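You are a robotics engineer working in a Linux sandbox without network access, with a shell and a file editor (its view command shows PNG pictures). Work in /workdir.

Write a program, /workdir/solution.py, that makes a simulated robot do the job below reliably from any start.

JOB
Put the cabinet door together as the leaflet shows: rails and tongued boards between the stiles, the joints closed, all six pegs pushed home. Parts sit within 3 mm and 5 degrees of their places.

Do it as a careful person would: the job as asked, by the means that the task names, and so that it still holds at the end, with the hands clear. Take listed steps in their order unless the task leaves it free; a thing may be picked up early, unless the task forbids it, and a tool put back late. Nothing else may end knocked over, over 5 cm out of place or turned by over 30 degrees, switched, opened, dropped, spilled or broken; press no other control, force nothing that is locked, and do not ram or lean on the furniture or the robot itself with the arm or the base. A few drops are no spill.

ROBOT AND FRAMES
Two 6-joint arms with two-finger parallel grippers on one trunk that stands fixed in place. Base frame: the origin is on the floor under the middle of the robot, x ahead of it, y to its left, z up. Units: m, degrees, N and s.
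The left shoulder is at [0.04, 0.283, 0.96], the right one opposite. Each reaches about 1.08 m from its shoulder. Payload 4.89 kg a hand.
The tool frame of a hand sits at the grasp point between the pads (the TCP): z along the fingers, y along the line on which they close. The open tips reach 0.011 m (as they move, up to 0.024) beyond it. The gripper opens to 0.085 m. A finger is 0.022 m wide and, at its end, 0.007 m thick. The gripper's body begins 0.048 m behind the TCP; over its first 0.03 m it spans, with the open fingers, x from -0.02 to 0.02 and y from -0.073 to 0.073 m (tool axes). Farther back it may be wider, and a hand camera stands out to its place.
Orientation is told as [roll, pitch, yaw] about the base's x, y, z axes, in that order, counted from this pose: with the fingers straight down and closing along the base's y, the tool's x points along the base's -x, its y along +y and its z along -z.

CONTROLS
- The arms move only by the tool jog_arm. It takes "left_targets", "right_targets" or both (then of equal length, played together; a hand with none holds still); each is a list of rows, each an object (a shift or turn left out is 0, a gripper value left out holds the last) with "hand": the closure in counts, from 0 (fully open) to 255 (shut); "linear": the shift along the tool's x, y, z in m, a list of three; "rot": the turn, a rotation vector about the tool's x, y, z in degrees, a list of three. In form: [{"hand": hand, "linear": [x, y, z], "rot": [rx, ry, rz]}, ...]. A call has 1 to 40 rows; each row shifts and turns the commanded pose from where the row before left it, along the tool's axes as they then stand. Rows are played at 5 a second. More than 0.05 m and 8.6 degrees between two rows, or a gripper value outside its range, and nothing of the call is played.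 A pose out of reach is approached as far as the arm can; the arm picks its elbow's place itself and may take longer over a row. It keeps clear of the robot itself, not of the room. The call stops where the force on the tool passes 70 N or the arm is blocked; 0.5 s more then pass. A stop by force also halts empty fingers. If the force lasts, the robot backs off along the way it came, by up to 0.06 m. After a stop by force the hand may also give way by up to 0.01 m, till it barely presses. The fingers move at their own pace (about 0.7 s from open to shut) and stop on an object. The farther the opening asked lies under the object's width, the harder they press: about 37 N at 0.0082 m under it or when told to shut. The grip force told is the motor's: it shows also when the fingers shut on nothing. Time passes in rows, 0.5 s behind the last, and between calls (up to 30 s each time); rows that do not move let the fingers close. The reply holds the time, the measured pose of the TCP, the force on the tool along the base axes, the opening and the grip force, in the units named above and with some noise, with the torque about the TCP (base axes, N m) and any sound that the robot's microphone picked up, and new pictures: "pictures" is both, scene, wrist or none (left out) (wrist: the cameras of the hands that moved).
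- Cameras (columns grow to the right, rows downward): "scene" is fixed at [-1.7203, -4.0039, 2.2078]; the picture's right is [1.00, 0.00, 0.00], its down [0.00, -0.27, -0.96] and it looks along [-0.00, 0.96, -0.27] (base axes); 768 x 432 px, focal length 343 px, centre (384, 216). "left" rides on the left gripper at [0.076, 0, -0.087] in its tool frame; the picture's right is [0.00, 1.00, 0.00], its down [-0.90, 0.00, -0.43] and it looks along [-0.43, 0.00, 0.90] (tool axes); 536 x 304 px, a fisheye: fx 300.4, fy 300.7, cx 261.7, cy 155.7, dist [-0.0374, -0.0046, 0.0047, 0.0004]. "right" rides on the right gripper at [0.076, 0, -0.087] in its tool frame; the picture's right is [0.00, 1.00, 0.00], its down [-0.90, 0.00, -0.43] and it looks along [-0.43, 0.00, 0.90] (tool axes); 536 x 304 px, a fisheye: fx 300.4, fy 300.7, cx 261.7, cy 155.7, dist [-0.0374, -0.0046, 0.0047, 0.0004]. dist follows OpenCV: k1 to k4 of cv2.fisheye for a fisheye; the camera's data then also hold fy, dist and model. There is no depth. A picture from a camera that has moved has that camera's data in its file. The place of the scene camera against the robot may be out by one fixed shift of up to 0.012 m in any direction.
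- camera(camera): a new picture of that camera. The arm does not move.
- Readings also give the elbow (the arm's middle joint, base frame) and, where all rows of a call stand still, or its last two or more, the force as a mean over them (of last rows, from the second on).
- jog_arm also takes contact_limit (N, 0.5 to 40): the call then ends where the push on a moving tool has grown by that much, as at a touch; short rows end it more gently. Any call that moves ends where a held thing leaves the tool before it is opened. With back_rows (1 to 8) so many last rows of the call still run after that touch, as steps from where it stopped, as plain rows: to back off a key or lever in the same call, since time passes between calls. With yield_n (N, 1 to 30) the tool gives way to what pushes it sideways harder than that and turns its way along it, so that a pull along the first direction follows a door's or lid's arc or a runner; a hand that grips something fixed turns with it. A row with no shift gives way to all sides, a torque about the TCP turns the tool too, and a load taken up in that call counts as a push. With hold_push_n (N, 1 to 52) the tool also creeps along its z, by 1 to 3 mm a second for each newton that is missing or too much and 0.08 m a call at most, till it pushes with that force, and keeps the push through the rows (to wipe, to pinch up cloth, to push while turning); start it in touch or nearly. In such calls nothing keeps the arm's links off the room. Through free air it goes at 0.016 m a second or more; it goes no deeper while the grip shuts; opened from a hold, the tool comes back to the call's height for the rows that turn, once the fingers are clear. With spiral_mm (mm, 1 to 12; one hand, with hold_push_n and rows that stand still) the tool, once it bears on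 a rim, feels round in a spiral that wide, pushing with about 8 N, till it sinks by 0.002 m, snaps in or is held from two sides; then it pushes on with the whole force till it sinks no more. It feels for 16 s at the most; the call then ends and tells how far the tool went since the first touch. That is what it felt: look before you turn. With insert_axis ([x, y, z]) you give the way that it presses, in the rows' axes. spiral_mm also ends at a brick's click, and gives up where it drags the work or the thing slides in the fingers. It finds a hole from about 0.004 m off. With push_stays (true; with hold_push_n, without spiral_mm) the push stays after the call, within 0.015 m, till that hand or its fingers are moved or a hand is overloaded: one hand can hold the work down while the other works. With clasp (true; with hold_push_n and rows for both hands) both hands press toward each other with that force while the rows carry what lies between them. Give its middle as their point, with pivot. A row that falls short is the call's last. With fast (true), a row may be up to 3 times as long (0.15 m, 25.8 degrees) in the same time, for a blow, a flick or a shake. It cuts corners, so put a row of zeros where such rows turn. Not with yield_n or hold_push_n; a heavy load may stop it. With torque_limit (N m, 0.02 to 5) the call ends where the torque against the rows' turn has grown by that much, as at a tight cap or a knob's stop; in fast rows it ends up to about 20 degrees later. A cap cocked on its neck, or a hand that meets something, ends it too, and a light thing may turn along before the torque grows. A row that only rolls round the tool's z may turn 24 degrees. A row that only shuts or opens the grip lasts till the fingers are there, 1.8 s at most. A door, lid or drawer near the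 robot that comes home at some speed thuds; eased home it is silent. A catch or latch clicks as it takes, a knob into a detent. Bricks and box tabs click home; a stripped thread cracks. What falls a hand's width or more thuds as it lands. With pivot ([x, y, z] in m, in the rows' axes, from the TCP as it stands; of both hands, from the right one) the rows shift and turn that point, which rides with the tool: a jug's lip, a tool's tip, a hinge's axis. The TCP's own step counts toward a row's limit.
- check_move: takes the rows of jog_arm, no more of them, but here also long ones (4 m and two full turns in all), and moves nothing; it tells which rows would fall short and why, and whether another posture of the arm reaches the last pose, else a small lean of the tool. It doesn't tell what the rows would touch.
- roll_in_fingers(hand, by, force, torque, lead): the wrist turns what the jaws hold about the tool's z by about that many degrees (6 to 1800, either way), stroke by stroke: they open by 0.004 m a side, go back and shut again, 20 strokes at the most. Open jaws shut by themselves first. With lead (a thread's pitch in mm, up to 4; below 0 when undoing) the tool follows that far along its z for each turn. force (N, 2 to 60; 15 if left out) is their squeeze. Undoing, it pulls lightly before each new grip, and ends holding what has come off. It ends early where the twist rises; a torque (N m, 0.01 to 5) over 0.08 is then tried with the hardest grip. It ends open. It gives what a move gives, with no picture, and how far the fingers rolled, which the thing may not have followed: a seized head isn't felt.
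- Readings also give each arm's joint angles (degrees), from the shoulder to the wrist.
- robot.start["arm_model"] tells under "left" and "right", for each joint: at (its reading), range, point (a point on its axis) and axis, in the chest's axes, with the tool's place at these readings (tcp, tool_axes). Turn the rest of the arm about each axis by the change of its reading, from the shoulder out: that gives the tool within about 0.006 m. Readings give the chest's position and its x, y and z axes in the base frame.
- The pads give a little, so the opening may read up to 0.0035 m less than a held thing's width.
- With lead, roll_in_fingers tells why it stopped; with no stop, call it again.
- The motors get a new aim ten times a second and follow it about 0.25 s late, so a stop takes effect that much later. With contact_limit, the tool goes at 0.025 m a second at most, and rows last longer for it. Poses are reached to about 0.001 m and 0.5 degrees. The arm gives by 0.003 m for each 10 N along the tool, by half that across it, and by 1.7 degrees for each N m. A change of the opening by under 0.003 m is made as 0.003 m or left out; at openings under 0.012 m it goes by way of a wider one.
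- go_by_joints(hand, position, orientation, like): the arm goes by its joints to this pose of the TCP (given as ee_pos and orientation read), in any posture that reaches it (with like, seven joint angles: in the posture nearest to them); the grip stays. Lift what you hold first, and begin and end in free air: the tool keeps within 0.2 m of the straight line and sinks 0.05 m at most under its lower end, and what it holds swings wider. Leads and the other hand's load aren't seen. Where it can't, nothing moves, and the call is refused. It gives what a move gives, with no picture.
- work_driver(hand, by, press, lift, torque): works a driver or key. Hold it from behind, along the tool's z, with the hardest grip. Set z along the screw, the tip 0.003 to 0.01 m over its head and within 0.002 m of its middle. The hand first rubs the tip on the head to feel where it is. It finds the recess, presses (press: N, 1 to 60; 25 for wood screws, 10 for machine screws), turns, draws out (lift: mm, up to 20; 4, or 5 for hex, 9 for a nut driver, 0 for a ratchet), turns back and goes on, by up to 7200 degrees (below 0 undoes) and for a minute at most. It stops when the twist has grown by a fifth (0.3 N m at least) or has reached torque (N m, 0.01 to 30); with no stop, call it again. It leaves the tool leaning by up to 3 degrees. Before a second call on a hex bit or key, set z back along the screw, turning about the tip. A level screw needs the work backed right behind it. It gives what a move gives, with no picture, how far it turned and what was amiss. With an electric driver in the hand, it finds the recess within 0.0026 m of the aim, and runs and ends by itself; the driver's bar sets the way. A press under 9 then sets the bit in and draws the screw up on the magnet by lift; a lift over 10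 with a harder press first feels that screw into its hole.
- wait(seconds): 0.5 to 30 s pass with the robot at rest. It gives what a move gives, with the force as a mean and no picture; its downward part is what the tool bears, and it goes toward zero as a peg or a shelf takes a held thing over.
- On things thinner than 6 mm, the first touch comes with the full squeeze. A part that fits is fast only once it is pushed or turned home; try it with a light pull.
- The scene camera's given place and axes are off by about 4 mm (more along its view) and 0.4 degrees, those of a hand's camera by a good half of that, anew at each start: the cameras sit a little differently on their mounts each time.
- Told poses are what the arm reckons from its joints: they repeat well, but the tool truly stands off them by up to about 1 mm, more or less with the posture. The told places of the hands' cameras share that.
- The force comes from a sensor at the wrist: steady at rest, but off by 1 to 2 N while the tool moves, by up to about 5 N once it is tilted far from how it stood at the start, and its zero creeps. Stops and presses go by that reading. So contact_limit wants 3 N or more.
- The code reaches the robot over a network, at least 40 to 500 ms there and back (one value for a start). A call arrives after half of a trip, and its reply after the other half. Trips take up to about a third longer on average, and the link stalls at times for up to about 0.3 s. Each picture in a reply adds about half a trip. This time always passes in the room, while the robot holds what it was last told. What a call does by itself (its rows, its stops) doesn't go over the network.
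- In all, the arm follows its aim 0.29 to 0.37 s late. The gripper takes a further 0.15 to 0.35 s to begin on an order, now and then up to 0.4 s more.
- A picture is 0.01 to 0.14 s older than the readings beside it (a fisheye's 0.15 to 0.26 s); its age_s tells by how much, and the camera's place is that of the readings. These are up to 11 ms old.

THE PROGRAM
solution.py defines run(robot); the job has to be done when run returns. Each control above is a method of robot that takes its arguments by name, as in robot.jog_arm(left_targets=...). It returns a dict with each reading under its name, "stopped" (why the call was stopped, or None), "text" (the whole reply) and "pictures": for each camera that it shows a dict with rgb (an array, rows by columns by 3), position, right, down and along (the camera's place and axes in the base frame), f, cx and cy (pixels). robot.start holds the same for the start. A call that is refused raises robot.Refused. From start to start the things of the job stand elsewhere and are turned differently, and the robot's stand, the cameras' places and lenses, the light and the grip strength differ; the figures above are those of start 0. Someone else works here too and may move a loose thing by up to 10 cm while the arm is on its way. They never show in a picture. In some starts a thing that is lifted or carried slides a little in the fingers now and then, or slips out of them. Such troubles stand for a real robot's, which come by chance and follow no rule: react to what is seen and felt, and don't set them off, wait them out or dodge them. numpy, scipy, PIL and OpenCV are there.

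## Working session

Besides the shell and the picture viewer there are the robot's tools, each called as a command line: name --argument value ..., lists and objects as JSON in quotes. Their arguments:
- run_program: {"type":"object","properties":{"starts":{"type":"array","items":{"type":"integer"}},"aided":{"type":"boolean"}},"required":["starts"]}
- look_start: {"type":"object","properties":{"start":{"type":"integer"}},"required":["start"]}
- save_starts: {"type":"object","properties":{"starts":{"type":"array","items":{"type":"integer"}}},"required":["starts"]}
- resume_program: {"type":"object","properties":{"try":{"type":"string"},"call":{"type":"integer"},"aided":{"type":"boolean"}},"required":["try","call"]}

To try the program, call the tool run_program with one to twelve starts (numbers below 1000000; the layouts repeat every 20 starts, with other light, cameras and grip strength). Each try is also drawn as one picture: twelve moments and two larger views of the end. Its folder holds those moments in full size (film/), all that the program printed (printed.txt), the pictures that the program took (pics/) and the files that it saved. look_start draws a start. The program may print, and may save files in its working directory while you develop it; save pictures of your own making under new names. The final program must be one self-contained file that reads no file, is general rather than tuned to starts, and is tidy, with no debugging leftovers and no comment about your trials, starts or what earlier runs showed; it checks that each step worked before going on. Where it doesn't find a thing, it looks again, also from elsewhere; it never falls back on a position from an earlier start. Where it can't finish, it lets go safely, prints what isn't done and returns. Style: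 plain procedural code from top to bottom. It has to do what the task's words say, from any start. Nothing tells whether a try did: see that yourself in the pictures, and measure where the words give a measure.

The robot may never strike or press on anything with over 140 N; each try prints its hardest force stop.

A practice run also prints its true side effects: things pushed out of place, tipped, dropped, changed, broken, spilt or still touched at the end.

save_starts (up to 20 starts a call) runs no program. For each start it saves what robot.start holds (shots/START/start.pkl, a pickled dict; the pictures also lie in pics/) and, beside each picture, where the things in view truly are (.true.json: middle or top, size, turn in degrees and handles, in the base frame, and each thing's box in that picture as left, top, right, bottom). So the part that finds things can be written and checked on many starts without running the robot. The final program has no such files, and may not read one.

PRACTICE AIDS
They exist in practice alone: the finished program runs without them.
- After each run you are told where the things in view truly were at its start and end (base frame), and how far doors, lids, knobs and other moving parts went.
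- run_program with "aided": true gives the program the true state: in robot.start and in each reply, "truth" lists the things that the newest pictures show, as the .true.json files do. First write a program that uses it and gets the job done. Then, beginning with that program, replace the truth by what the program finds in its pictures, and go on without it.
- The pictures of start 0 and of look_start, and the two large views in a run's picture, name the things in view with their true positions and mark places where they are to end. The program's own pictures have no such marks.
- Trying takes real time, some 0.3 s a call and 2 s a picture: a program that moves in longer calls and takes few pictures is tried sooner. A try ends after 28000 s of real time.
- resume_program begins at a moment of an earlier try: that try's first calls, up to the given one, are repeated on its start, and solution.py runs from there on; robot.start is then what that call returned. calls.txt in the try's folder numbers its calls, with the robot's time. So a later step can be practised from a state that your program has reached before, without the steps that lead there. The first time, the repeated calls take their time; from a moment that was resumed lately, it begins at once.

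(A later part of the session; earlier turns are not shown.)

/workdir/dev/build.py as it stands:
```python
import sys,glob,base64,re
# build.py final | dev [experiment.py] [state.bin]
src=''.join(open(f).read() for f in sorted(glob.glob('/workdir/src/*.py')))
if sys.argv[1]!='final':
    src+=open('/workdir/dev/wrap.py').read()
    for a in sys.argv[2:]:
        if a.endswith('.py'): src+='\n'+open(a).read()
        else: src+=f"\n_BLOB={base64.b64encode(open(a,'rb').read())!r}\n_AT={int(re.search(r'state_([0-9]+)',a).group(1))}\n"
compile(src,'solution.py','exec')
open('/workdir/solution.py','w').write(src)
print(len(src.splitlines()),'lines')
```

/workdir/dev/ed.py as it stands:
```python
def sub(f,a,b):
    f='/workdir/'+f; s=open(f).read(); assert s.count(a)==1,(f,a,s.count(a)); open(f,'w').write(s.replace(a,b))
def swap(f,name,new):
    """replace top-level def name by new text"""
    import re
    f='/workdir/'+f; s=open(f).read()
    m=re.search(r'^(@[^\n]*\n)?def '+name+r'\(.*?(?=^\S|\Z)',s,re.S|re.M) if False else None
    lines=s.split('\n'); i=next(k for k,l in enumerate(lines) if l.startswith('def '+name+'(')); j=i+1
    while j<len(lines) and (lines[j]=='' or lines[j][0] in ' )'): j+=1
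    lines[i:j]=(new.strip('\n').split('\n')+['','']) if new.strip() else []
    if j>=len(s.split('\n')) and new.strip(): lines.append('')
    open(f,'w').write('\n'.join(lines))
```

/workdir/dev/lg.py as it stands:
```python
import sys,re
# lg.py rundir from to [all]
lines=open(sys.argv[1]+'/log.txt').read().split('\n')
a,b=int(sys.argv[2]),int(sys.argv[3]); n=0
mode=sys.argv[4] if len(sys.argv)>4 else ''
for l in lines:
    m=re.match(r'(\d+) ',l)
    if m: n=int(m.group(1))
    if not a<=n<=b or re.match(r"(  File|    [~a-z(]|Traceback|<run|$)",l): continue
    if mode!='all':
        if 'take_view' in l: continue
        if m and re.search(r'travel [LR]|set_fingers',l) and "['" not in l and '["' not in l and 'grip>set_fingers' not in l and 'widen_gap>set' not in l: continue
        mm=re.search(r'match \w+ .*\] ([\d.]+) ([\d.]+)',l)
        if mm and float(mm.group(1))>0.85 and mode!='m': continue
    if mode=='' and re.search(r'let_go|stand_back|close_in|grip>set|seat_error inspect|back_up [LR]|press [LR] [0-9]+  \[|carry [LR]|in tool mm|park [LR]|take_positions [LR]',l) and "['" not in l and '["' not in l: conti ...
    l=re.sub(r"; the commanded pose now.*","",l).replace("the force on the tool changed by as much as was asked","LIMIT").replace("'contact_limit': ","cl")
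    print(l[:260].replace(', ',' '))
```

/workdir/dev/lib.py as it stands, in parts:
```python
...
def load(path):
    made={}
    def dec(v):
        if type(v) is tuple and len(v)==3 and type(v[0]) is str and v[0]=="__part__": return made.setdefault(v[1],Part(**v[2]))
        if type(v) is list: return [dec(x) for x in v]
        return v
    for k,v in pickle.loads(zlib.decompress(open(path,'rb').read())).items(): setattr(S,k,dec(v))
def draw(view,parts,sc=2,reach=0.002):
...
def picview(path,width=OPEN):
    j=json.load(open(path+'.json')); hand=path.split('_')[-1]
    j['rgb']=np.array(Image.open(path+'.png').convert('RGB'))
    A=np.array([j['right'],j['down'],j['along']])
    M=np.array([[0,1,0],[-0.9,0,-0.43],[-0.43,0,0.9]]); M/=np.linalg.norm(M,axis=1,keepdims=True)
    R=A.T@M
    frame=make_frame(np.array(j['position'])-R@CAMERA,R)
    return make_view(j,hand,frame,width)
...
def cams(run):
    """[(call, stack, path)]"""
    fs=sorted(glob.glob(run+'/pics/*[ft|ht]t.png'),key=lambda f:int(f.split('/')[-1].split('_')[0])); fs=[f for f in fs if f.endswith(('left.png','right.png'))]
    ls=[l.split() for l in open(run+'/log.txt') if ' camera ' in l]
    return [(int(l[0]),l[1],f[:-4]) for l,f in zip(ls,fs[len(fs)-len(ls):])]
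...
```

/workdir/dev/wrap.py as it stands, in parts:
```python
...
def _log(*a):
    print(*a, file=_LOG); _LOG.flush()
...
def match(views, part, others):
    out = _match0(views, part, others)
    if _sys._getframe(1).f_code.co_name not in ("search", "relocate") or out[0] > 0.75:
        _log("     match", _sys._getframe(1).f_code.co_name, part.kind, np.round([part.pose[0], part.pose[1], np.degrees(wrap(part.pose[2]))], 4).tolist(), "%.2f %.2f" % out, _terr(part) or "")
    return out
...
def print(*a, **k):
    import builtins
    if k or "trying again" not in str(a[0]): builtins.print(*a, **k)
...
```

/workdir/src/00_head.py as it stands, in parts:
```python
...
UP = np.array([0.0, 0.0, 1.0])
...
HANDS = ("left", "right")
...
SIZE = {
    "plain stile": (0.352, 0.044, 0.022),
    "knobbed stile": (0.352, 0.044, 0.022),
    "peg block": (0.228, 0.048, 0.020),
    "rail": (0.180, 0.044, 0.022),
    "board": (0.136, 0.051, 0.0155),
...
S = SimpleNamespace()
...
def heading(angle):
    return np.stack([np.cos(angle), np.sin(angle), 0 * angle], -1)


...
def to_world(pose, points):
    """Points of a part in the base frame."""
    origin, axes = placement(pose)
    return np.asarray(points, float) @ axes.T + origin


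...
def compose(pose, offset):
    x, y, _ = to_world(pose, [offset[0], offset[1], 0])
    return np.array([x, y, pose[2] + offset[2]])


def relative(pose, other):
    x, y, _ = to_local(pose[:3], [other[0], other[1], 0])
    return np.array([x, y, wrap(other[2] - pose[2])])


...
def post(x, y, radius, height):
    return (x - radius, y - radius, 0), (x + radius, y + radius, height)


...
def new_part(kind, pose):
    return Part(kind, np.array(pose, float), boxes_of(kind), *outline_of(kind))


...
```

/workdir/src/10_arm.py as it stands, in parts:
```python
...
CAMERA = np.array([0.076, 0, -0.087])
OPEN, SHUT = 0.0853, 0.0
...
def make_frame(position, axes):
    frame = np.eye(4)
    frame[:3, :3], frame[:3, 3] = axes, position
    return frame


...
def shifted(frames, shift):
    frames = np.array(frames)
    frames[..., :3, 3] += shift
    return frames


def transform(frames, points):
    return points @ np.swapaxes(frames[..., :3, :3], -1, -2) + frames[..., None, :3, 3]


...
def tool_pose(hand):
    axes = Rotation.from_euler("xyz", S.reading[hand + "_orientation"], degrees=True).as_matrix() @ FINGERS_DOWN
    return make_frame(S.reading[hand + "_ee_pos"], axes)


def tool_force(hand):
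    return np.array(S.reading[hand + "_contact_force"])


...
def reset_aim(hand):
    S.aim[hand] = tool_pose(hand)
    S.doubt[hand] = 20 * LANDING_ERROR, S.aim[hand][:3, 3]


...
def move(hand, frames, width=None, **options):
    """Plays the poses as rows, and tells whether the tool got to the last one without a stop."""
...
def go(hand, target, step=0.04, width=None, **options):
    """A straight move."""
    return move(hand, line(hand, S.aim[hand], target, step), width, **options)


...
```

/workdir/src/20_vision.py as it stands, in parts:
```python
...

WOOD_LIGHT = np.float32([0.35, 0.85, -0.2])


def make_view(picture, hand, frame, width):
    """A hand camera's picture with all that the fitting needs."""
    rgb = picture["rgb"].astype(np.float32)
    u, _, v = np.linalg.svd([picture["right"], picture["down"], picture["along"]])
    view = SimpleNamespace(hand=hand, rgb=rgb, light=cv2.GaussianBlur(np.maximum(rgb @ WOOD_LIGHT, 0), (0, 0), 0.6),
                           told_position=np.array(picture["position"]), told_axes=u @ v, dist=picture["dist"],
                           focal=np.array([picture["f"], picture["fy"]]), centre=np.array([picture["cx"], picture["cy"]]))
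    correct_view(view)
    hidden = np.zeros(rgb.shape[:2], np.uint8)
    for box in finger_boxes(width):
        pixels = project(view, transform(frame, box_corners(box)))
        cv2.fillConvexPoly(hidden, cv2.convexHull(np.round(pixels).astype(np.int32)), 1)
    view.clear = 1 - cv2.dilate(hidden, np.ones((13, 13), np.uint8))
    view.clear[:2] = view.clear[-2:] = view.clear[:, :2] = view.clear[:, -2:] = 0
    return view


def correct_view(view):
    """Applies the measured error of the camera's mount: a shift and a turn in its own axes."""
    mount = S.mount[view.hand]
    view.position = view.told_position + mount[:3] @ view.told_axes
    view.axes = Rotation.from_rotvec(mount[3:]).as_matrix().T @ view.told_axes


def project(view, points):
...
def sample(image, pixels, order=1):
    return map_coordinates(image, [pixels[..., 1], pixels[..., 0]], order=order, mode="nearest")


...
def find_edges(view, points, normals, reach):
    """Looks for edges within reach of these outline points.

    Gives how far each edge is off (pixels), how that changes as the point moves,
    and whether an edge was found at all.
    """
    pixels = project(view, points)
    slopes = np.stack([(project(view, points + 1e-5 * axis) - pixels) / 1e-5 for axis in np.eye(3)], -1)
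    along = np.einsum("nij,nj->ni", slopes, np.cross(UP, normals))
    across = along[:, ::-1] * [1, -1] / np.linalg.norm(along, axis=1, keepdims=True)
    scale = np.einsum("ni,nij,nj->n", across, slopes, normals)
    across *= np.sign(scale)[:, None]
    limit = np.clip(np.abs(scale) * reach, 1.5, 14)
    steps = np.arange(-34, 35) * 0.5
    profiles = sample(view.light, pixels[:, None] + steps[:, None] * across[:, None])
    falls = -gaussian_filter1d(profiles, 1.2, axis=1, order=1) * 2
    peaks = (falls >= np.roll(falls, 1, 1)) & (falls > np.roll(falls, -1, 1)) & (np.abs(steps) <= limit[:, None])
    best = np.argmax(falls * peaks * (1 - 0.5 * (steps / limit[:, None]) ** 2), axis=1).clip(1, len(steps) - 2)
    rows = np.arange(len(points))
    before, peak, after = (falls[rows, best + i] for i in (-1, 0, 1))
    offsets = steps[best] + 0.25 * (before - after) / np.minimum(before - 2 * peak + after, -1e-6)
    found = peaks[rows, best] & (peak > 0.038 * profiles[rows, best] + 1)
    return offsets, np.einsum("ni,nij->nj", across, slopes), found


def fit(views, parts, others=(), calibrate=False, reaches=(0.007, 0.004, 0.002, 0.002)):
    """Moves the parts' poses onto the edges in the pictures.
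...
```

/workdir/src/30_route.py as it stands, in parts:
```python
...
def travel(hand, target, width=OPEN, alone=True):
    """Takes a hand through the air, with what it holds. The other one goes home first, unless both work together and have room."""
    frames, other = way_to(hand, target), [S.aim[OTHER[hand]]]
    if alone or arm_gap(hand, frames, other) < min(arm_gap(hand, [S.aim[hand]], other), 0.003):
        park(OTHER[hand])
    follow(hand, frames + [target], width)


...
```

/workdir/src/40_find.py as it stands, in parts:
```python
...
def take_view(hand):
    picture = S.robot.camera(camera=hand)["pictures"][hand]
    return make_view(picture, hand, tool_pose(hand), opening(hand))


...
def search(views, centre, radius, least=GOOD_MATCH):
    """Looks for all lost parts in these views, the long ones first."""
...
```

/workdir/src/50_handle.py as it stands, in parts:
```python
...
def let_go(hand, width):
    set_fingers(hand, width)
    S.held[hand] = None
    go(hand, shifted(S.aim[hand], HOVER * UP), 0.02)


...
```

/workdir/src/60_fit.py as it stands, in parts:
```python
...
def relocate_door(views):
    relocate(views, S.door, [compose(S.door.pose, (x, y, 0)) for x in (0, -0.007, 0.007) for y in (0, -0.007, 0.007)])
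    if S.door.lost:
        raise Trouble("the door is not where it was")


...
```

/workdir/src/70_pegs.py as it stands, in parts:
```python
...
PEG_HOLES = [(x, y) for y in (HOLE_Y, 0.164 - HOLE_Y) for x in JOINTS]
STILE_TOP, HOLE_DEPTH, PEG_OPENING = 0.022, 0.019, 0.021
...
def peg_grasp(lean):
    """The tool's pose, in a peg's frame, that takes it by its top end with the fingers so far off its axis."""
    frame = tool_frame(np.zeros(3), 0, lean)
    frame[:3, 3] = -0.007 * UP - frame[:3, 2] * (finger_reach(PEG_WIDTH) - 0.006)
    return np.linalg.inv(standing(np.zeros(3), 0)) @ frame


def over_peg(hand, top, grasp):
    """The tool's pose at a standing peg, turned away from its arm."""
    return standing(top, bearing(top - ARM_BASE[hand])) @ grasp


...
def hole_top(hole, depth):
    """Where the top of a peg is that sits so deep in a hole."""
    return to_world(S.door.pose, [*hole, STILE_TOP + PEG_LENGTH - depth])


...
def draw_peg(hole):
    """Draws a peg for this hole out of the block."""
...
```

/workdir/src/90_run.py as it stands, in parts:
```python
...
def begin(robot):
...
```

```bash
cd /workdir && cat > dev/at.py <<'EOF'
# helpers: picture + logged pose for a match line
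exec(open('/workdir/dev/lib.py').read())
import os
def state_before(run,n):
    fs=[f for f in sorted(glob.glob(run+'/state_*.bin')) if int(re.search(r'state_(\d+)',f).group(1))<=n]
    load(fs[-1]); return fs[-1]
def calls_matching(run,pat):
    out=[];n=0
    for l in open(run+'/log.txt'):
        m=re.match(r'(\d+) ',l)
        if m:n=int(m.group(1))
        if re.search(pat,l): out.append((n,l.strip()))
    return out
def pic_at(run,n,width=OPEN):
    c=[c for c in cams(run) if c[0]<=n][-1]; return picview(c[2],width)
def pose_of(line):
    m=re.search(r'\[([-\d.]+), ([-\d.]+), ([-\d.]+)\]',line); x,y,a=map(float,m.groups()); return np.array([x,y,np.radians(a)])
def grid_im(ims,cols):
    ims=list(ims)
    while len(ims)%cols: ims.append(np.zeros_like(ims[0]))
    return np.vstack([np.hstack(ims[i:i+cols]) for i in range(0,len(ims),cols)])
EOF
python3 - <<'EOF'
exec(open('/workdir/dev/at.py').read())
ims=[]
for s,pat,kind,w in ((118,r'match grip board .*\] 0\.[01]','board',0.051),(109,r'match grip board .*\] 0\.[01]','board',0.051),(108,r'match update rail .*\] 0\.[0-3]','rail',OPEN),(104,r'match update board .*\] 0\.[0-3]','board',OPEN)):
    run=f'runs/030_start{s}'; cs=calls_matching(run,pat); print(s,len(cs),cs[-1])
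    n,l=cs[-1]; state_before(run,n); v=pic_at(run,n,w); p=new_part(kind,pose_of(l))
    ims.append(cv2.resize(draw(v,[p,S.door]),None,fx=0.75,fy=0.75,interpolation=cv2.INTER_AREA))
cv2.imwrite('/tmp/a.png',grid_im(ims,2))
EOF
```

```text
118 8 (381, 'match grip board [0.8435, 0.406, 44.3076] 0.00 0.51')
109 7 (360, 'match grip board [0.8798, -0.1415, 4.1806] 0.08 0.51')
108 6 (273, 'match update rail [0.8306, -0.1613, 1.1584] 0.39 0.62')
104 6 (495, 'match update board [0.8859, 0.003, 177.3967] 0.28 0.65')
```

View /tmp/a.png

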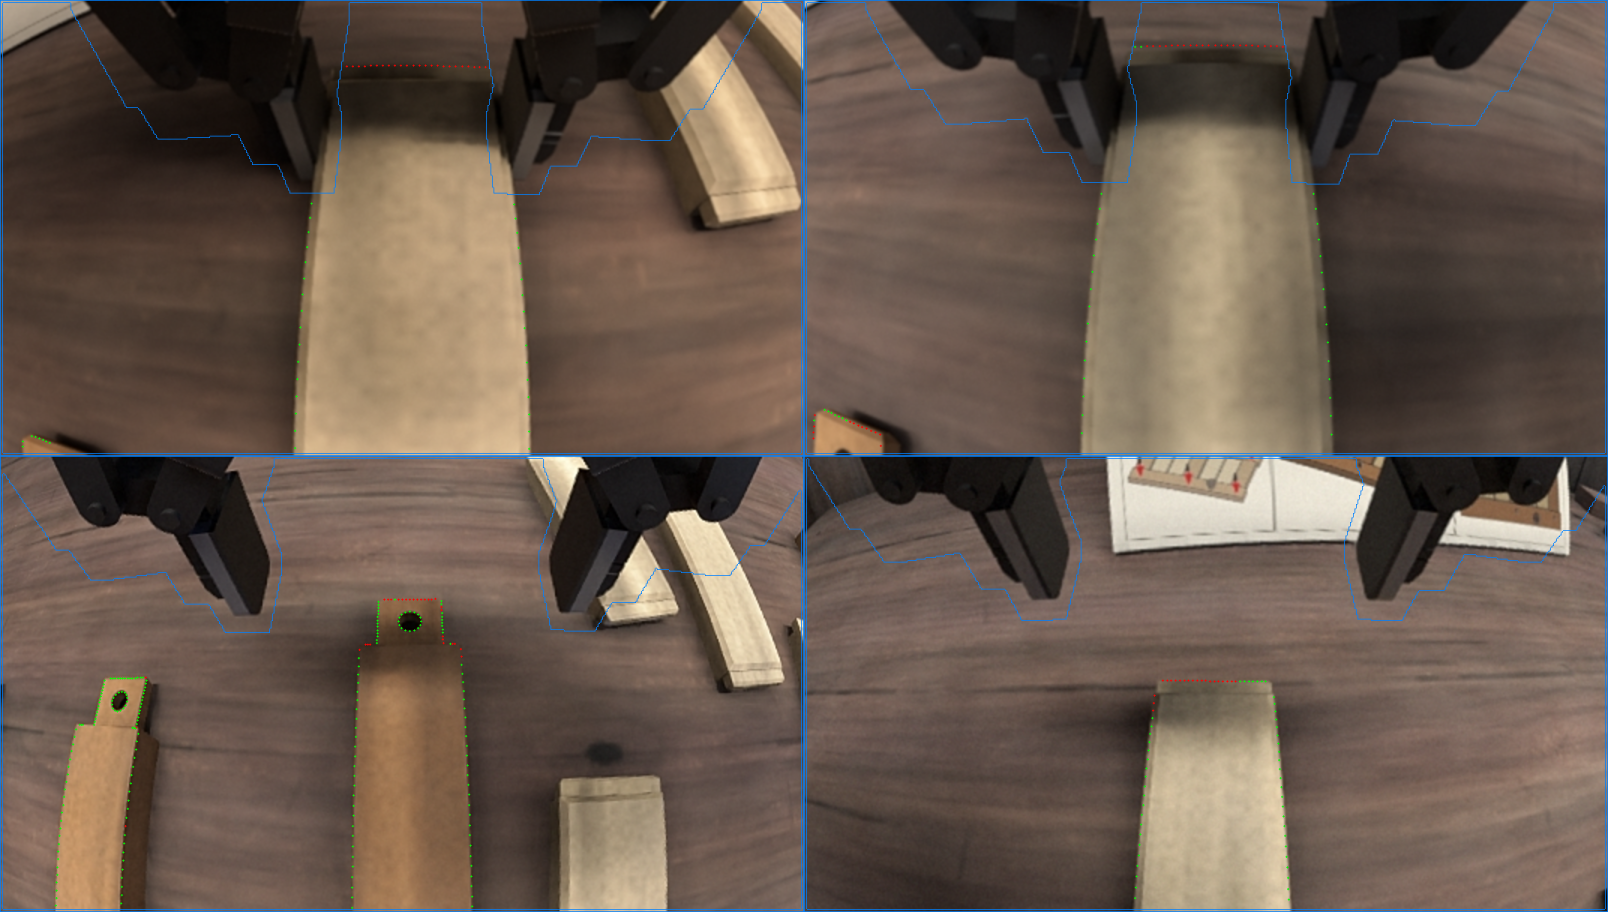

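```bash
cd /workdir && python3 - <<'EOF'
exec(open('/workdir/dev/at.py').read())
ims=[]
for s,pat,kind,w in ((118,r'match grip board .*\] 0\.[01]','board',0.051),(109,r'match grip board .*\] 0\.[01]','board',0.051),(108,r'match update rail .*\] 0\.[0-3]','rail',OPEN),(104,r'match update board .*\] 0\.[0-3]','board',OPEN)):
    run=f'runs/030_start{s}'; cs=calls_matching(run,pat)
    n,l=cs[-1]; state_before(run,n); v=pic_at(run,n,w)
    L=np.log(cv2.GaussianBlur(v.rgb,(0,0),0.8)+8)
    c=L@[-0.3,1,-0.7]; c-=np.median(c)
    c2=L@[-0.5,1,-0.5]; c2-=np.median(c2)
    f=lambda a,k:np.clip(80+a*k,0,255).astype(np.uint8)[::-1,::-1][:200,120:440]
    ims+= [f(np.log(v.light+8)-np.median(np.log(v.light+8)),110),f(c,600),f(c2,700),f(np.log(v.light+8)-np.median(np.log(v.light+8))+4*c,70)]
cv2.imwrite('/tmp/a.png',grid_im(ims,4))
EOF
```

```text
(no output)
```

View /tmp/a.png

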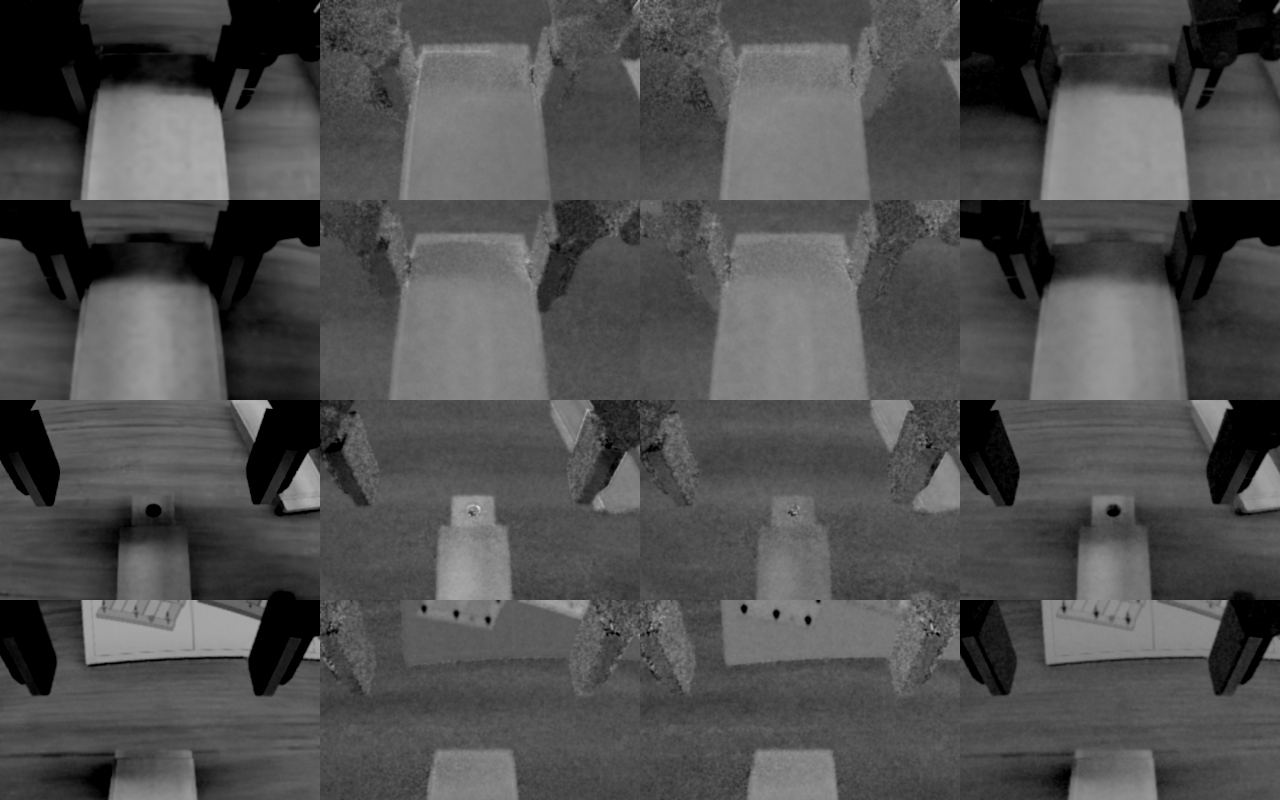

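```bash
cd /workdir && cp src/20_vision.py /tmp/vision_old.py && python3 - <<'EOF'
exec(open('/workdir/dev/ed.py').read())
sub('src/20_vision.py','''WOOD_LIGHT = np.float32([0.35, 0.85, -0.2])
''','''# Weights of the colours: wood is lighter than the bench, and yellower, which shows also in the hand's own shadow.
WOOD_LIGHT, WOOD_TINT = np.float32([0.35, 0.85, -0.2]), np.float32([-0.3, 1, -0.7])
''')
sub('src/20_vision.py','''    correct_view(view)
    hidden =''','''    view.tint = np.log(cv2.GaussianBlur(rgb, (0, 0), 0.9) + 12) @ WOOD_TINT
    correct_view(view)
    hidden =''')
sub('src/20_vision.py','''    profiles = sample(view.light, pixels[:, None] + steps[:, None] * across[:, None])
    falls = -gaussian_filter1d(profiles, 1.2, axis=1, order=1) * 2
''','''    light, tint = (sample(image, pixels[:, None] + steps[:, None] * across[:, None]) for image in (view.light, view.tint))
    light_falls, tint_falls = (-2 * gaussian_filter1d(profile, 1.2, axis=1, order=1) for profile in (light, tint))
    skyline = (np.sum((view.position - points) * normals, 1) < 0.01) & (light.min(1) > 0.15 * light.max(1))
    falls = np.maximum(light_falls, 0) + 2.5 * skyline[:, None] * tint_falls * (light + 26)
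''')
sub('src/20_vision.py','peak > 0.038 * profiles[rows, best] + 1','peak > (0.038 + 0.012 * skyline) * (light[rows, best] + 26)')
EOF
cat > dev/ev.py <<'EOF'
exec(open('/workdir/dev/at.py').read())
import collections
new_fe=find_edges
ns=dict(globals()); exec(open('/tmp/vision_old.py').read(),ns); old_fe=ns['find_edges']
res=collections.defaultdict(list)
for run in sorted(glob.glob('runs/030_*')):
    cs=cams(run); byn={c[0]:c for c in cs}; state_before(run,60); seen=set()
    for n,l in calls_matching(run,r'match (update|grip) (rail|board|knobbed stile) '):
        if n not in byn or n<45: continue
        kind=re.search(r'match \w+ ([a-z ]+) \[',l).group(1); st=byn[n][1]
        if n in seen or not ('grip>take_view' in st or 'look_here' in st): continue
        seen.add(n); g='match grip' in l
        v=picview(byn[n][2],SIZE[kind][1] if g else OPEN); out=[]
        for fe in (old_fe,new_fe):
            globals()['find_edges']=fe
            p=new_part(kind,pose_of(l)); fit([v],[p],reaches=(0.003,0.002)); sh=match([v],p,[])[0]; d=relative(pose_of(l),p.pose)
            fp=[]
            for dx in (-0.015,0.015):
                q=new_part(kind,compose(p.pose,(dx,0,0))); fit([v],[q],reaches=(0.003,0.002) if g else (0.007,0.004,0.002,0.002)); 
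                if abs(relative(p.pose,q.pose)[0])>0.003: fp.append(match([v],q,[])[0])
            out+=[sh,max(fp,default=0),d[0]*1000,d[1]*1000]
        res[kind,g].append(out)
for k,r in res.items():
    r=np.array(r); print(k,len(r))
    for nm,o in (('old',0),('new',4)): print('  ',nm,'share pct 0/5/25/50',np.percentile(r[:,o],[0,5,25,50]).round(2),'false 50/90/100',np.percentile(r[:,o+1],[50,90,100]).round(2),'dx',np.percentile(r[:,o+2],[5,50,95]).round(2),'dy',np.percentile(r[:,o+3],[5,95]).round(2))
EOF
time python3 dev/ev.py
```

```text
('knobbed stile', False) 53
   old share pct 0/5/25/50 [0.92 0.96 0.97 1.  ] false 50/90/100 [0.  0.1 0.5] dx [-0.04 -0.    0.04] dy [-0.04  0.04]
   new share pct 0/5/25/50 [0.98 0.98 1.   1.  ] false 50/90/100 [0.   0.14 0.2 ] dx [-0.04  0.02  0.07] dy [-0.06  0.03]
('rail', False) 117
   old share pct 0/5/25/50 [0.32 0.41 0.9  0.96] false 50/90/100 [0.16 0.29 0.48] dx [-0.04  0.01  0.05] dy [-0.04  0.05]
   new share pct 0/5/25/50 [0.71 0.81 0.99 1.  ] false 50/90/100 [0.16 0.26 0.48] dx [-0.12 -0.    0.06] dy [-0.05  0.05]
('rail', True) 72
   old share pct 0/5/25/50 [0.4  0.46 0.77 0.98] false 50/90/100 [0.66 0.81 0.97] dx [-0.05 -0.01  0.05] dy [-0.05  0.05]
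   new share pct 0/5/25/50 [0.59 0.62 0.96 1.  ] false 50/90/100 [0.7  0.83 0.97] dx [-0.08 -0.01  0.13] dy [-0.06  0.06]
('board', False) 168
   old share pct 0/5/25/50 [0.   0.4  0.92 1.  ] false 50/90/100 [0.46 1.   1.  ] dx [-0.05 -0.    0.05] dy [-0.04  0.04]
   new share pct 0/5/25/50 [0.  0.5 1.  1. ] false 50/90/100 [0.4  0.96 1.  ] dx [-0.07  0.01  0.12] dy [-0.05  0.05]
('board', True) 108
   old share pct 0/5/25/50 [0.   0.   0.11 0.84] false 50/90/100 [0.   0.84 1.  ] dx [-0.04  0.    0.04] dy [-0.05  0.06]
   new share pct 0/5/25/50 [0.   0.17 0.5  0.84] false 50/90/100 [0.01 0.84 1.  ] dx [-1.3  -0.01  0.19] dy [-0.06  0.06]
('knobbed stile', True) 22
   old share pct 0/5/25/50 [0.65 0.98 1.   1.  ] false 50/90/100 [0.   0.99 1.  ] dx [-0.04  0.01  0.05] dy [-0.05  0.04]
   new share pct 0/5/25/50 [0.94 1.   1.   1.  ] false 50/90/100 [0.   0.99 1.  ] dx [-0.04 -0.    0.05] dy [-0.05  0.04]
real	0m24.223s
user	0m22.593s
sys	0m0.201s
```

```bash
cd /workdir && cat > /tmp/v.py <<'EOF'
exec(open('/workdir/dev/at.py').read())
items=[]
for run in sorted(glob.glob('runs/030_*')):
    cs=cams(run); byn={c[0]:c for c in cs}; state_before(run,60); seen=set(); k=0
    for n,l in calls_matching(run,r'match (update|grip) board '):
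        if n not in byn or n<45 or n in seen: continue
        st=byn[n][1]
        if not ('grip>take_view' in st or 'look_here' in st): continue
        seen.add(n); g='match grip' in l
        v=picview(byn[n][2],0.051 if g else OPEN)
        p=new_part('board',pose_of(l)); fit([v],[p],reaches=(0.003,0.002)); sh=match([v],p,[])[0]
        if sh<0.45 and k<2:
            k+=1; print(run,n,g,round(sh,2))
            im=draw(v,[p]); t=np.clip(80+(v.tint-np.median(v.tint))*700,0,255).astype(np.uint8)[::-1,::-1]
            t=cv2.cvtColor(cv2.resize(t,None,fx=2,fy=2),cv2.COLOR_GRAY2BGR); y=30 if g else 200
            items.append(np.hstack([im[y:y+200,400:700],t[y:y+200,400:700]]))
cv2.imwrite('/tmp/a.png',grid_im(items[:12],2))
EOF
python3 /tmp/v.py
```

```text
runs/030_start100 224 True 0.33
runs/030_start100 245 True 0.33
runs/030_start102 310 False 0.4
runs/030_start102 340 False 0.34
runs/030_start103 231 True 0.42
runs/030_start104 405 False 0.4
runs/030_start104 435 False 0.4
runs/030_start106 252 True 0.0
runs/030_start109 234 True 0.16
runs/030_start109 276 True 0.2
runs/030_start118 255 True 0.33
runs/030_start118 276 True 0.0
```

View /tmp/a.png

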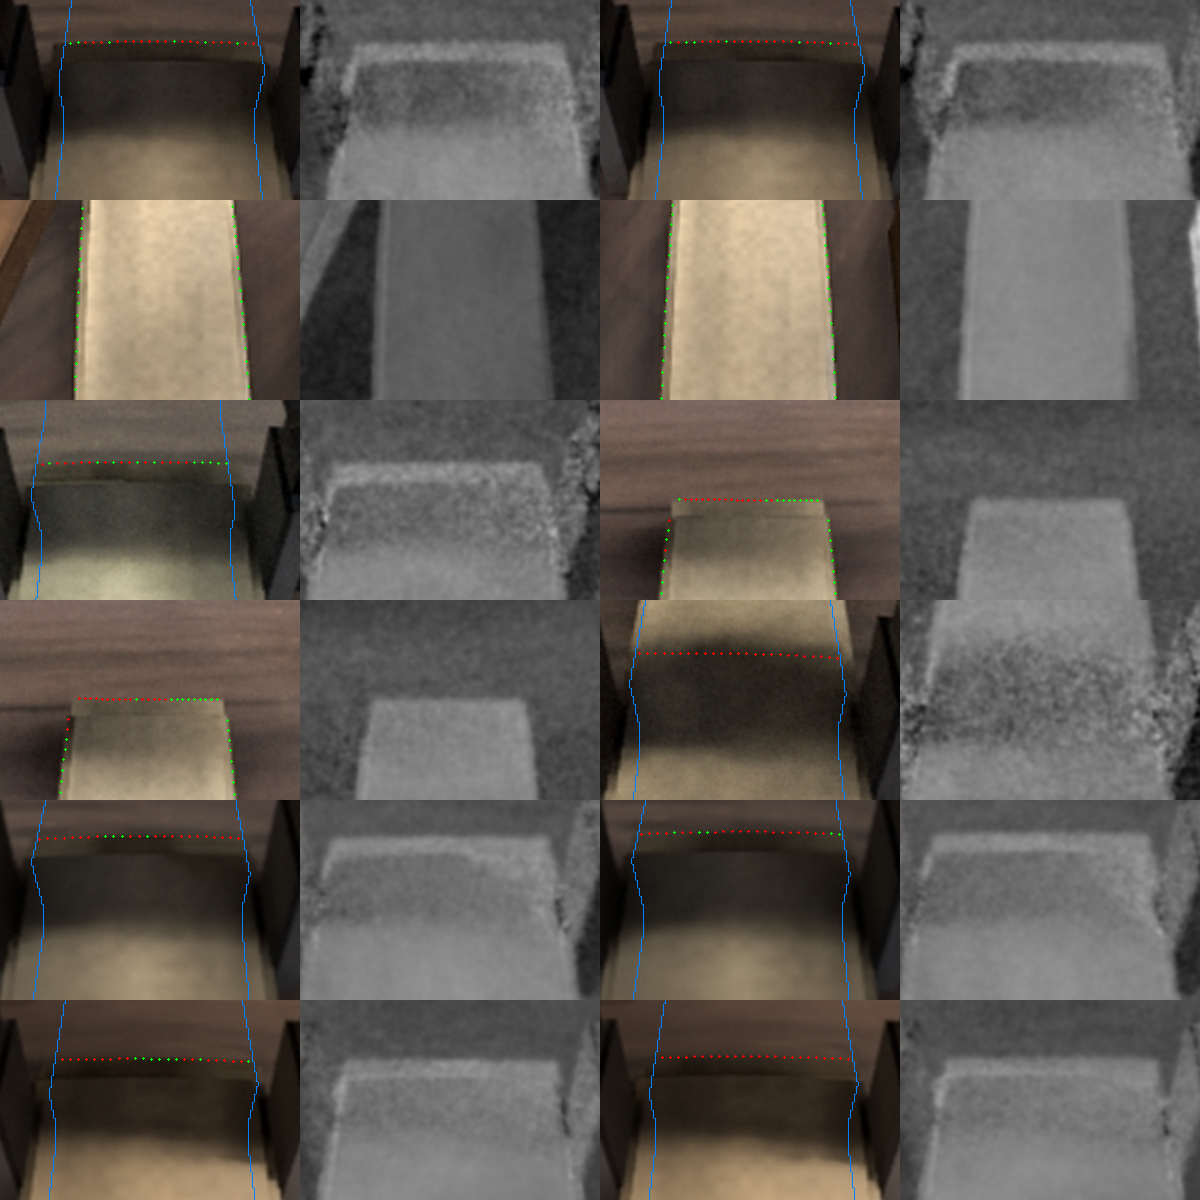

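```bash
cd /workdir && sed -i "s/for fe in (old_fe,new_fe):/for fe in (new_fe,):/; s/for nm,o in (('old',0),('new',4))/for nm,o in (('new',0),)/" dev/ev.py && cp src/20_vision.py /tmp/vis_b.py && for p in "1.3 5 0.012" "1.3 7 0.022" "1.6 8 0.015"; do set -- $p; sed "s/(0, 0), 0.9) + 12)/(0, 0), $1) + 12)/; s/+ 2.5 \* skyline/+ $2 * skyline/; s/0.038 + 0.012 \* skyline/0.038 + $3 * skyline/" /tmp/vis_b.py > src/20_vision.py; echo "== $p"; python3 dev/ev.py | paste - - | sed 's/share pct//; s/new//' | cut -c1-200; done
```

```text
== 1.3 5 0.012
('knobbed stile', False) 53	     0/5/25/50 [0.98 0.98 1.   1.  ] false 50/90/100 [0.   0.19 0.3 ] dx [-0.05  0.03  0.09] dy [-0.07  0.03]
('rail', False) 117	     0/5/25/50 [0.84 0.84 1.   1.  ] false 50/90/100 [0.19 0.29 0.44] dx [-0.09 -0.    0.07] dy [-0.05  0.06]
('rail', True) 72	     0/5/25/50 [0.59 0.62 0.96 1.  ] false 50/90/100 [0.7  0.83 1.  ] dx [-0.11 -0.01  0.11] dy [-0.08  0.07]
('board', False) 168	     0/5/25/50 [0.  0.6 1.  1. ] false 50/90/100 [0.39 0.84 1.  ] dx [-0.09  0.02  0.14] dy [-0.04  0.05]
('board', True) 108	     0/5/25/50 [0.   0.5  0.96 1.  ] false 50/90/100 [0.04 0.84 1.  ] dx [-1.71 -0.02  0.15] dy [-0.06  0.11]
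('knobbed stile', True) 22	     0/5/25/50 [1. 1. 1. 1.] false 50/90/100 [0.   0.99 1.  ] dx [-0.04 -0.    0.05] dy [-0.05  0.03]
== 1.3 7 0.022
('knobbed stile', False) 53	     0/5/25/50 [0.98 0.98 1.   1.  ] false 50/90/100 [0.  0.2 0.3] dx [-0.06  0.03  0.11] dy [-0.08  0.03]
('rail', False) 117	     0/5/25/50 [0.84 0.84 1.   1.  ] false 50/90/100 [0.19 0.26 0.44] dx [-0.1  -0.    0.08] dy [-0.06  0.06]
('rail', True) 72	     0/5/25/50 [0.59 0.63 0.96 1.  ] false 50/90/100 [0.7  0.83 1.  ] dx [-0.13 -0.01  0.1 ] dy [-0.08  0.08]
('board', False) 168	     0/5/25/50 [0.   0.61 1.   1.  ] false 50/90/100 [0.34 0.77 1.  ] dx [-0.11  0.02  0.18] dy [-0.05  0.05]
('board', True) 108	     0/5/25/50 [0.04 0.5  1.   1.  ] false 50/90/100 [0.04 0.84 1.  ] dx [-1.83 -0.02  0.16] dy [-0.07  0.11]
('knobbed stile', True) 22	     0/5/25/50 [1. 1. 1. 1.] false 50/90/100 [0.   0.99 1.  ] dx [-0.05 -0.01  0.05] dy [-0.06  0.04]
== 1.6 8 0.015
('knobbed stile', False) 53	     0/5/25/50 [0.95 0.98 1.   1.  ] false 50/90/100 [0.  0.2 0.3] dx [-0.05  0.02  0.11] dy [-0.07  0.03]
('rail', False) 117	     0/5/25/50 [0.84 0.84 1.   1.  ] false 50/90/100 [0.19 0.29 0.44] dx [-0.11 -0.    0.08] dy [-0.06  0.06]
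('rail', True) 72	     0/5/25/50 [0.59 0.63 0.96 1.  ] false 50/90/100 [0.71 0.83 0.97] dx [-0.13 -0.01  0.1 ] dy [-0.08  0.07]
('board', False) 168	     0/5/25/50 [0.   0.57 1.   1.  ] false 50/90/100 [0.38 0.79 1.  ] dx [-0.09  0.02  0.15] dy [-0.04  0.05]
('board', True) 108	     0/5/25/50 [0.  0.5 1.  1. ] false 50/90/100 [0.08 0.84 1.  ] dx [-1.82 -0.02  0.12] dy [-0.06  0.1 ]
('knobbed stile', True) 22	     0/5/25/50 [1. 1. 1. 1.] false 50/90/100 [0.   0.99 1.  ] dx [-0.04 -0.    0.05] dy [-0.06  0.03]
```

```bash
cd /workdir && sed "s/(0, 0), 0.9) + 12)/(0, 0), 1.3) + 12)/; s/+ 2.5 \* skyline/+ 6 * skyline/; s/0.038 + 0.012 \* skyline/0.038 + 0.017 * skyline/" /tmp/vis_b.py > src/20_vision.py; cat > dev/l.sh <<'EOF'
#!/bin/bash
# l.sh run from to [mode]
python3 dev/lg.py runs/$1 $2 $3 ${4:-m} | grep -v -E "tenons|travel>follow [LR].*w [0-9.]+ *$|park>" | sed -E 's/(assemble|attempt|fit_part|set_peg|take_for_sliding)>//g; s/grip>grip/grip/; s/press_peg>press_peg/press_peg/; s/ t=[0-9]+//; s/seat_error fit_part//; s/ +/ /g' | cut -c1-${W:-170}
EOF
chmod +x dev/l.sh; for s in 103 111; do n=$(grep -B300 -m1 "the peg is not home" runs/030_start$s/log.txt | grep -E "^[0-9]+ " | tail -1 | cut -d' ' -f1); echo == $s $n; dev/l.sh 030_start$s $((n-16)) $n; done; grep "142" runs/030_start103/log.txt | grep -m1 hardest | cut -c1-330
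```

```text
== 103 752
 match update peg block [0.7004 0.2628 75.2886] 0.96 0.93 
738 draw_peg>close_in L 16 {cl7} [0.6864 0.2079 0.7961] [0.1 -0.1 -18.8] F [0.1 -0.5 -0.7] w 0.0213 
740 draw_peg>follow L 6 [0.6864 0.2078 0.8159] [0.1 -0.1 -18.8] F [0.0 -0.6 -1.2] w 0.0097 g29 
741 start_peg>travel>follow L 15 [0.6702 -0.0596 0.838] [0.0 0.1 -38.2] F [-0.2 -0.4 -0.9] w 0.0097 g29 
 match relocate plain stile [0.6644 -0.059 -91.553] 0.99 0.54 
743 start_peg>follow L 5 [0.6704 -0.059 0.8115] [0.0 0.1 -38.2] F [0.1 -0.4 -0.7] w 0.0097 g29 
744 start_peg L 11 {cl20} [0.6724 -0.0609 0.8018] [0.1 -0.7 -38.2] F [0.8 -3.5 17.6] w 0.0097 g29 
746 start_peg>let_go L 4 [0.6709 -0.0593 0.8659] [-0.2 -0.4 -38.2] F [-0.8 -0.2 -0.9] w 0.0203 
747 press_peg>travel>follow L 4 [0.6729 -0.0607 0.8272] [0.0 0.1 -37.9] F [0.2 -0.7 -0.8] w 0.0 g23 
748 press_peg L 6 [0.6751 -0.0646 0.8121] [-0.1 -0.9 -37.9] F [2.1 -5.9 12.4] w 0.0 g23 
749 press_peg L 3 [0.6759 -0.0646 0.8087] [0.0 -1.5 -37.8] F [1.0 -2.9 27.1] w 0.0 g24 
750 press_peg L 3 [0.6773 -0.0659 0.8072] [0.1 -2.1 -38.1] F [0.6 -2.4 42.4] w 0.0 g23 
751 press_peg L 1 [0.6746 -0.0636 0.7953] [0.1 -1.1 -38.1] F [-0.6 0.0 4.1] w 0.0 g19 ['stops so far: 1 the hardest at 142 N' 'stopped in row 1 (left hand): the force on 
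752 press_peg L 6 [0.6731 -0.0608 0.8435] [0.0 0.0 -38.1] F [-0.3 0.0 -1.1] w 0.0 g24 ['stops so far: 1 the hardest at 142 N']
 peg depth 6.2 -> 25.7
 !! TROUBLE set_peg the peg is not home
== 111 551
535 draw_peg>set_fingers L 1 [0.7262 0.2961 0.797] [-0.1 0.1 -10.8] F [1.3 1.4 0.5] w 0.0096 g31 ['stops so far: 1 the hardest at 70 N']
536 draw_peg>follow L 6 [0.7262 0.296 0.8167] [-0.1 0.1 -10.8] F [0.8 2.0 -0.6] w 0.0096 g32 ['stops so far: 1 the hardest at 70 N']
537 start_peg>travel>follow L 20 [0.6705 -0.1511 0.8375] [0.1 0.1 -42.9] F [0.4 1.9 0.2] w 0.0096 g32 ['stops so far: 1 the hardest at 70 N']
 match relocate plain stile [0.6673 -0.0014 -91.343] 0.96 0.27 
539 start_peg>follow L 5 [0.6699 -0.1492 0.814] [0.1 0.1 -43.0] F [1.3 2.3 0.4] w 0.0096 g32 ['stops so far: 1 the hardest at 70 N']
540 start_peg L 11 {cl20} [0.6713 -0.1508 0.7999] [0.1 -0.4 -43.0] F [0.8 1.2 15.5] w 0.0096 g32 ['stops so far: 1 the hardest at 70 N']
541 start_peg>let_go>set_fingers L 1 [0.6712 -0.1509 0.7998] [0.1 -0.4 -43.0] F [-0.1 1.2 0.2] w 0.0216 ['stops so far: 1 the hardest at 70 N']
542 start_peg>let_go L 4 [0.6705 -0.1496 0.8665] [0.1 -0.5 -43.0] F [1.7 1.9 -0.2] w 0.0216 ['stops so far: 1 the hardest at 70 N']
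543 press_peg>travel>follow L 5 [0.6702 -0.1509 0.8248] [-0.2 0.3 -43.1] F [0.4 2.1 -0.3] w 0.0 g25 ['stops so far: 1 the hardest at 70 N']
544 press_peg L 6 [0.673 -0.1526 0.8093] [-0.1 -0.4 -43.1] F [1.5 0.1 13.3] w 0.0 g26 ['stops so far: 1 the hardest at 70 N']
545 press_peg L 3 [0.6743 -0.1535 0.8088] [-0.3 -1.2 -43.1] F [2.6 1.1 33.6] w 0.0 g26 ['stops so far: 1 the hardest at 70 N']
546 press_peg L 2 [0.677 -0.1551 0.8078] [-0.4 -1.8 -42.9] F [5.2 -1.8 43.9] w 0.0 g25 ['stops so far: 1 the hardest at 70 N']
547 press_peg L 1 [0.6751 -0.152 0.7935] [0.1 -0.3 -43.1] F [2.1 4.2 23.2] w 0.0 g26 ['stops so far: 1 the hardest at 70 N']
548 press_peg L 3 [0.678 -0.151 0.7918] [0.2 -0.4 -43.1] F [2.7 9.8 42.8] w 0.0 g26 ['stops so far: 1 the hardest at 70 N']
549 press_peg L 1 [0.6794 -0.1501 0.7908] [0.2 -0.6 -43.1] F [4.2 8.5 44.5] w 0.0 g25 ['stops so far: 1 the hardest at 70 N']
550 press_peg L 1 [0.6804 -0.149 0.7895] [0.0 -0.7 -43.1] F [4.2 8.4 46.5] w 0.0 g25 ['stops so far: 1 the hardest at 70 N']
551 press_peg L 11 [0.6713 -0.1508 0.8421] [0.1 0.2 -43.1] F [0.5 1.5 -0.2] w 0.0 g26 ['stops so far: 1 the hardest at 70 N']
 peg depth 9.4 -> 32.8
 !! TROUBLE set_peg the peg is not home
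751 t=1510 attempt>set_peg>press_peg>press_peg L 1  [0.6746, -0.0636, 0.7953] [0.1, -1.1, -38.1] F [-0.6, 0.0, 4.1] w 0.0 g19  ['stops so far: 1, the hardest at 142 N', 'stopped in row 1 (left hand): the force on the tool passed its limit at 142 N (the readings are from after the stop); the commanded pose is now the measured one
```

```bash
cd /workdir && cat > /tmp/v.py <<'EOF'
exec(open('/workdir/dev/at.py').read())
items=[]
for s in (103,111,105,110):
    run=f'runs/030_start{s}'; cs=[c for c in cams(run) if 'start_peg' in c[1]]
    for c in cs[:4]:
        state_before(run,c[0]); v=picview(c[2],0.01)
        fit([v],[S.door])
        im=cv2.resize(v.rgb.astype(np.uint8)[...,::-1].copy(),None,fx=3,fy=3,interpolation=cv2.INTER_CUBIC)
        A=v.told_axes; M=np.array([[0,1,0],[-0.9,0,-0.43],[-0.43,0,0.9]]); M/=np.linalg.norm(M,axis=1,keepdims=True); R=A.T@M
        T=make_frame(v.told_position-R@CAMERA,R)
        pf=T@np.linalg.inv(peg_grasp(0)); a=np.arange(0,6.3,0.4)
        pts=np.concatenate([np.stack([x+0*a,0.005*np.cos(a),0.005+0.005*np.sin(a)],-1) for x in (-0.018,0.018)])
        h=S.holes[0]; hp=to_world(S.door.pose,np.array([*h,0.022])+0.00525*heading(a))
        for P,col in ((transform(pf,pts),(0,255,0)),(hp,(0,255,255))):
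            for q in project(v,P): cv2.circle(im,tuple(np.round((q+0.5)*3-0.5).astype(int).tolist()),1,col,-1)
        im=im[::-1,::-1][120:560,680:980].copy(); im=np.clip(im.astype(int)*1.4,0,255).astype(np.uint8); cv2.putText(im,f'{s} {c[0]}',(5,20),0,0.7,(255,255,255),2); items.append(im)
cv2.imwrite('/tmp/a.png',grid_im(items[:10],5))
EOF
python3 /tmp/v.py
```

```text
(no output)
```

View /tmp/a.png

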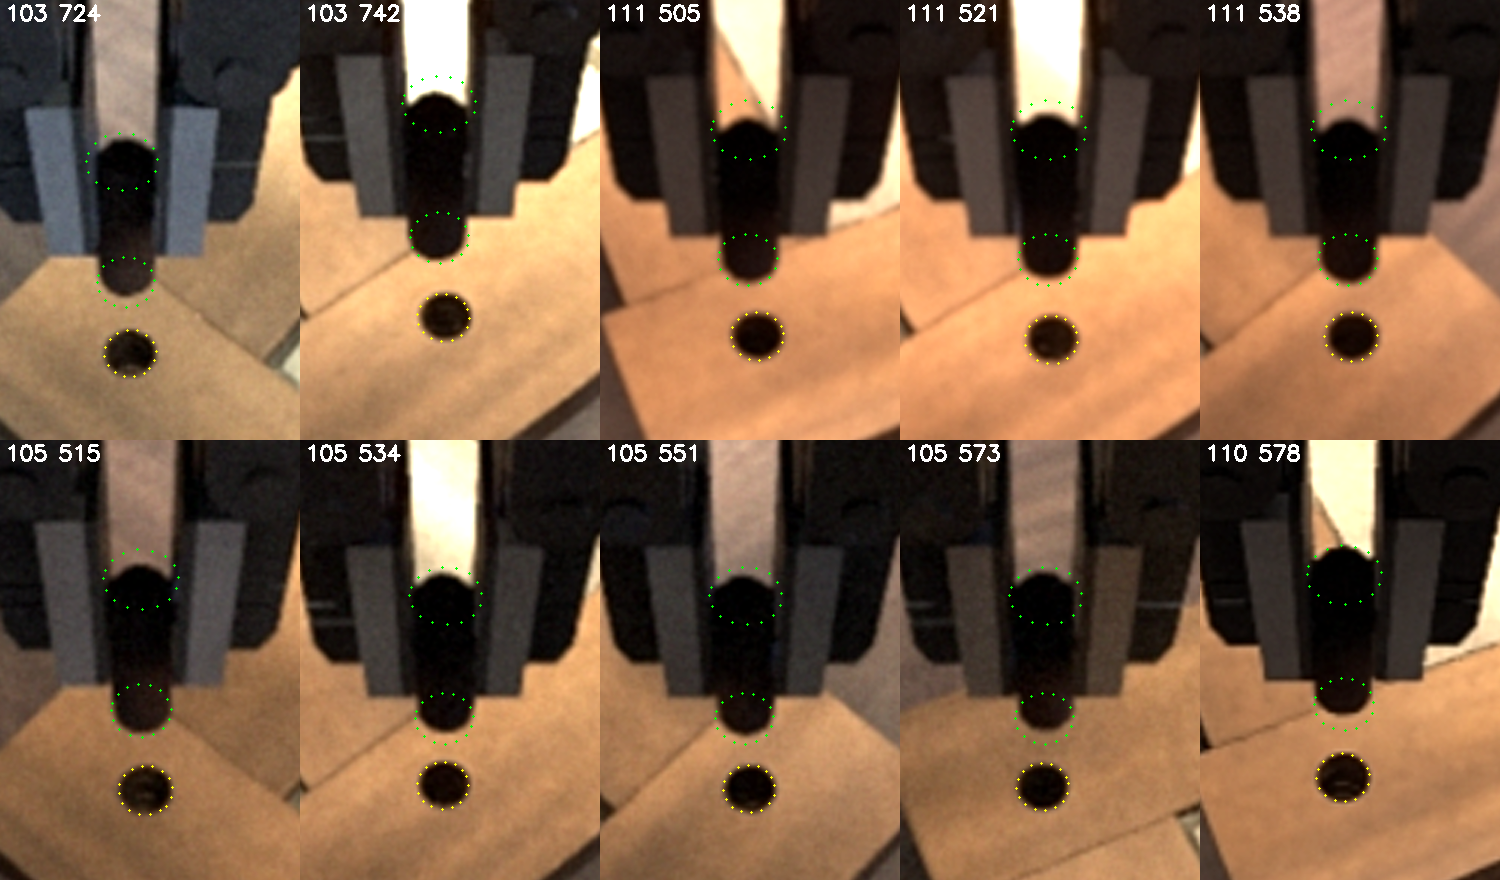

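```bash
cd /workdir && cat > dev/e2.py <<'EOF'
def _main(robot):
    begin(robot)
    for hole, off in zip(PEG_HOLES, ((-1.0, 0), (-1.7, 0), (1.0, 0), (1.7, 0), (0, 1.5))):
        draw_peg(hole); hand = max(HANDS, key=holds); grasp = S.held[hand].grasp
        move(hand, [S.aim[hand]], None)
        travel(hand, over_peg(hand, hole_top(hole, -0.03), grasp))
        relocate_door([take_view(hand)]); reset_aim(hand)
        f0 = over_peg(hand, hole_top(hole, 0), grasp); ax = f0[:3, :3] * [-1, 1, -1]
        f0 = shifted(f0, ax @ [off[0] / 1000, off[1] / 1000, 0])
        go(hand, shifted(f0, 0.003 * UP), 0.006); idle = tool_force(hand); take_view(hand)
        _log("EXP", hole, off)
        for d in (0, 1.5, 3, 5, 7, 9, 12, 15, 18, 22, 26):
            go(hand, shifted(f0, -d / 1000 * UP), 0.002)
            _log("EXP   cmd", d, "pos", np.round((tool_pose(hand) - f0)[:3, 3] @ ax * 1000, 1), "F", np.round((tool_force(hand) - idle) @ ax, 1), "M", np.round(np.array(S.reading[hand + "_moment"]) @ ax, 2))
            if (tool_force(hand) - idle)[2] > 35 or (tool_pose(hand) - f0)[2, 3] < -0.0175: break
        take_view(hand)
        go(hand, shifted(f0, (tool_pose(hand) - f0)[2, 3] * UP), 0.004)
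        S.door.boxes.append(post(*hole, 0.006, 0.055)); let_go(hand, PEG_OPENING); take_view(hand)
EOF
python3 dev/build.py dev dev/e2.py runs/027_start1/state_0533_knobbed.bin
```

```text
1882 lines
```

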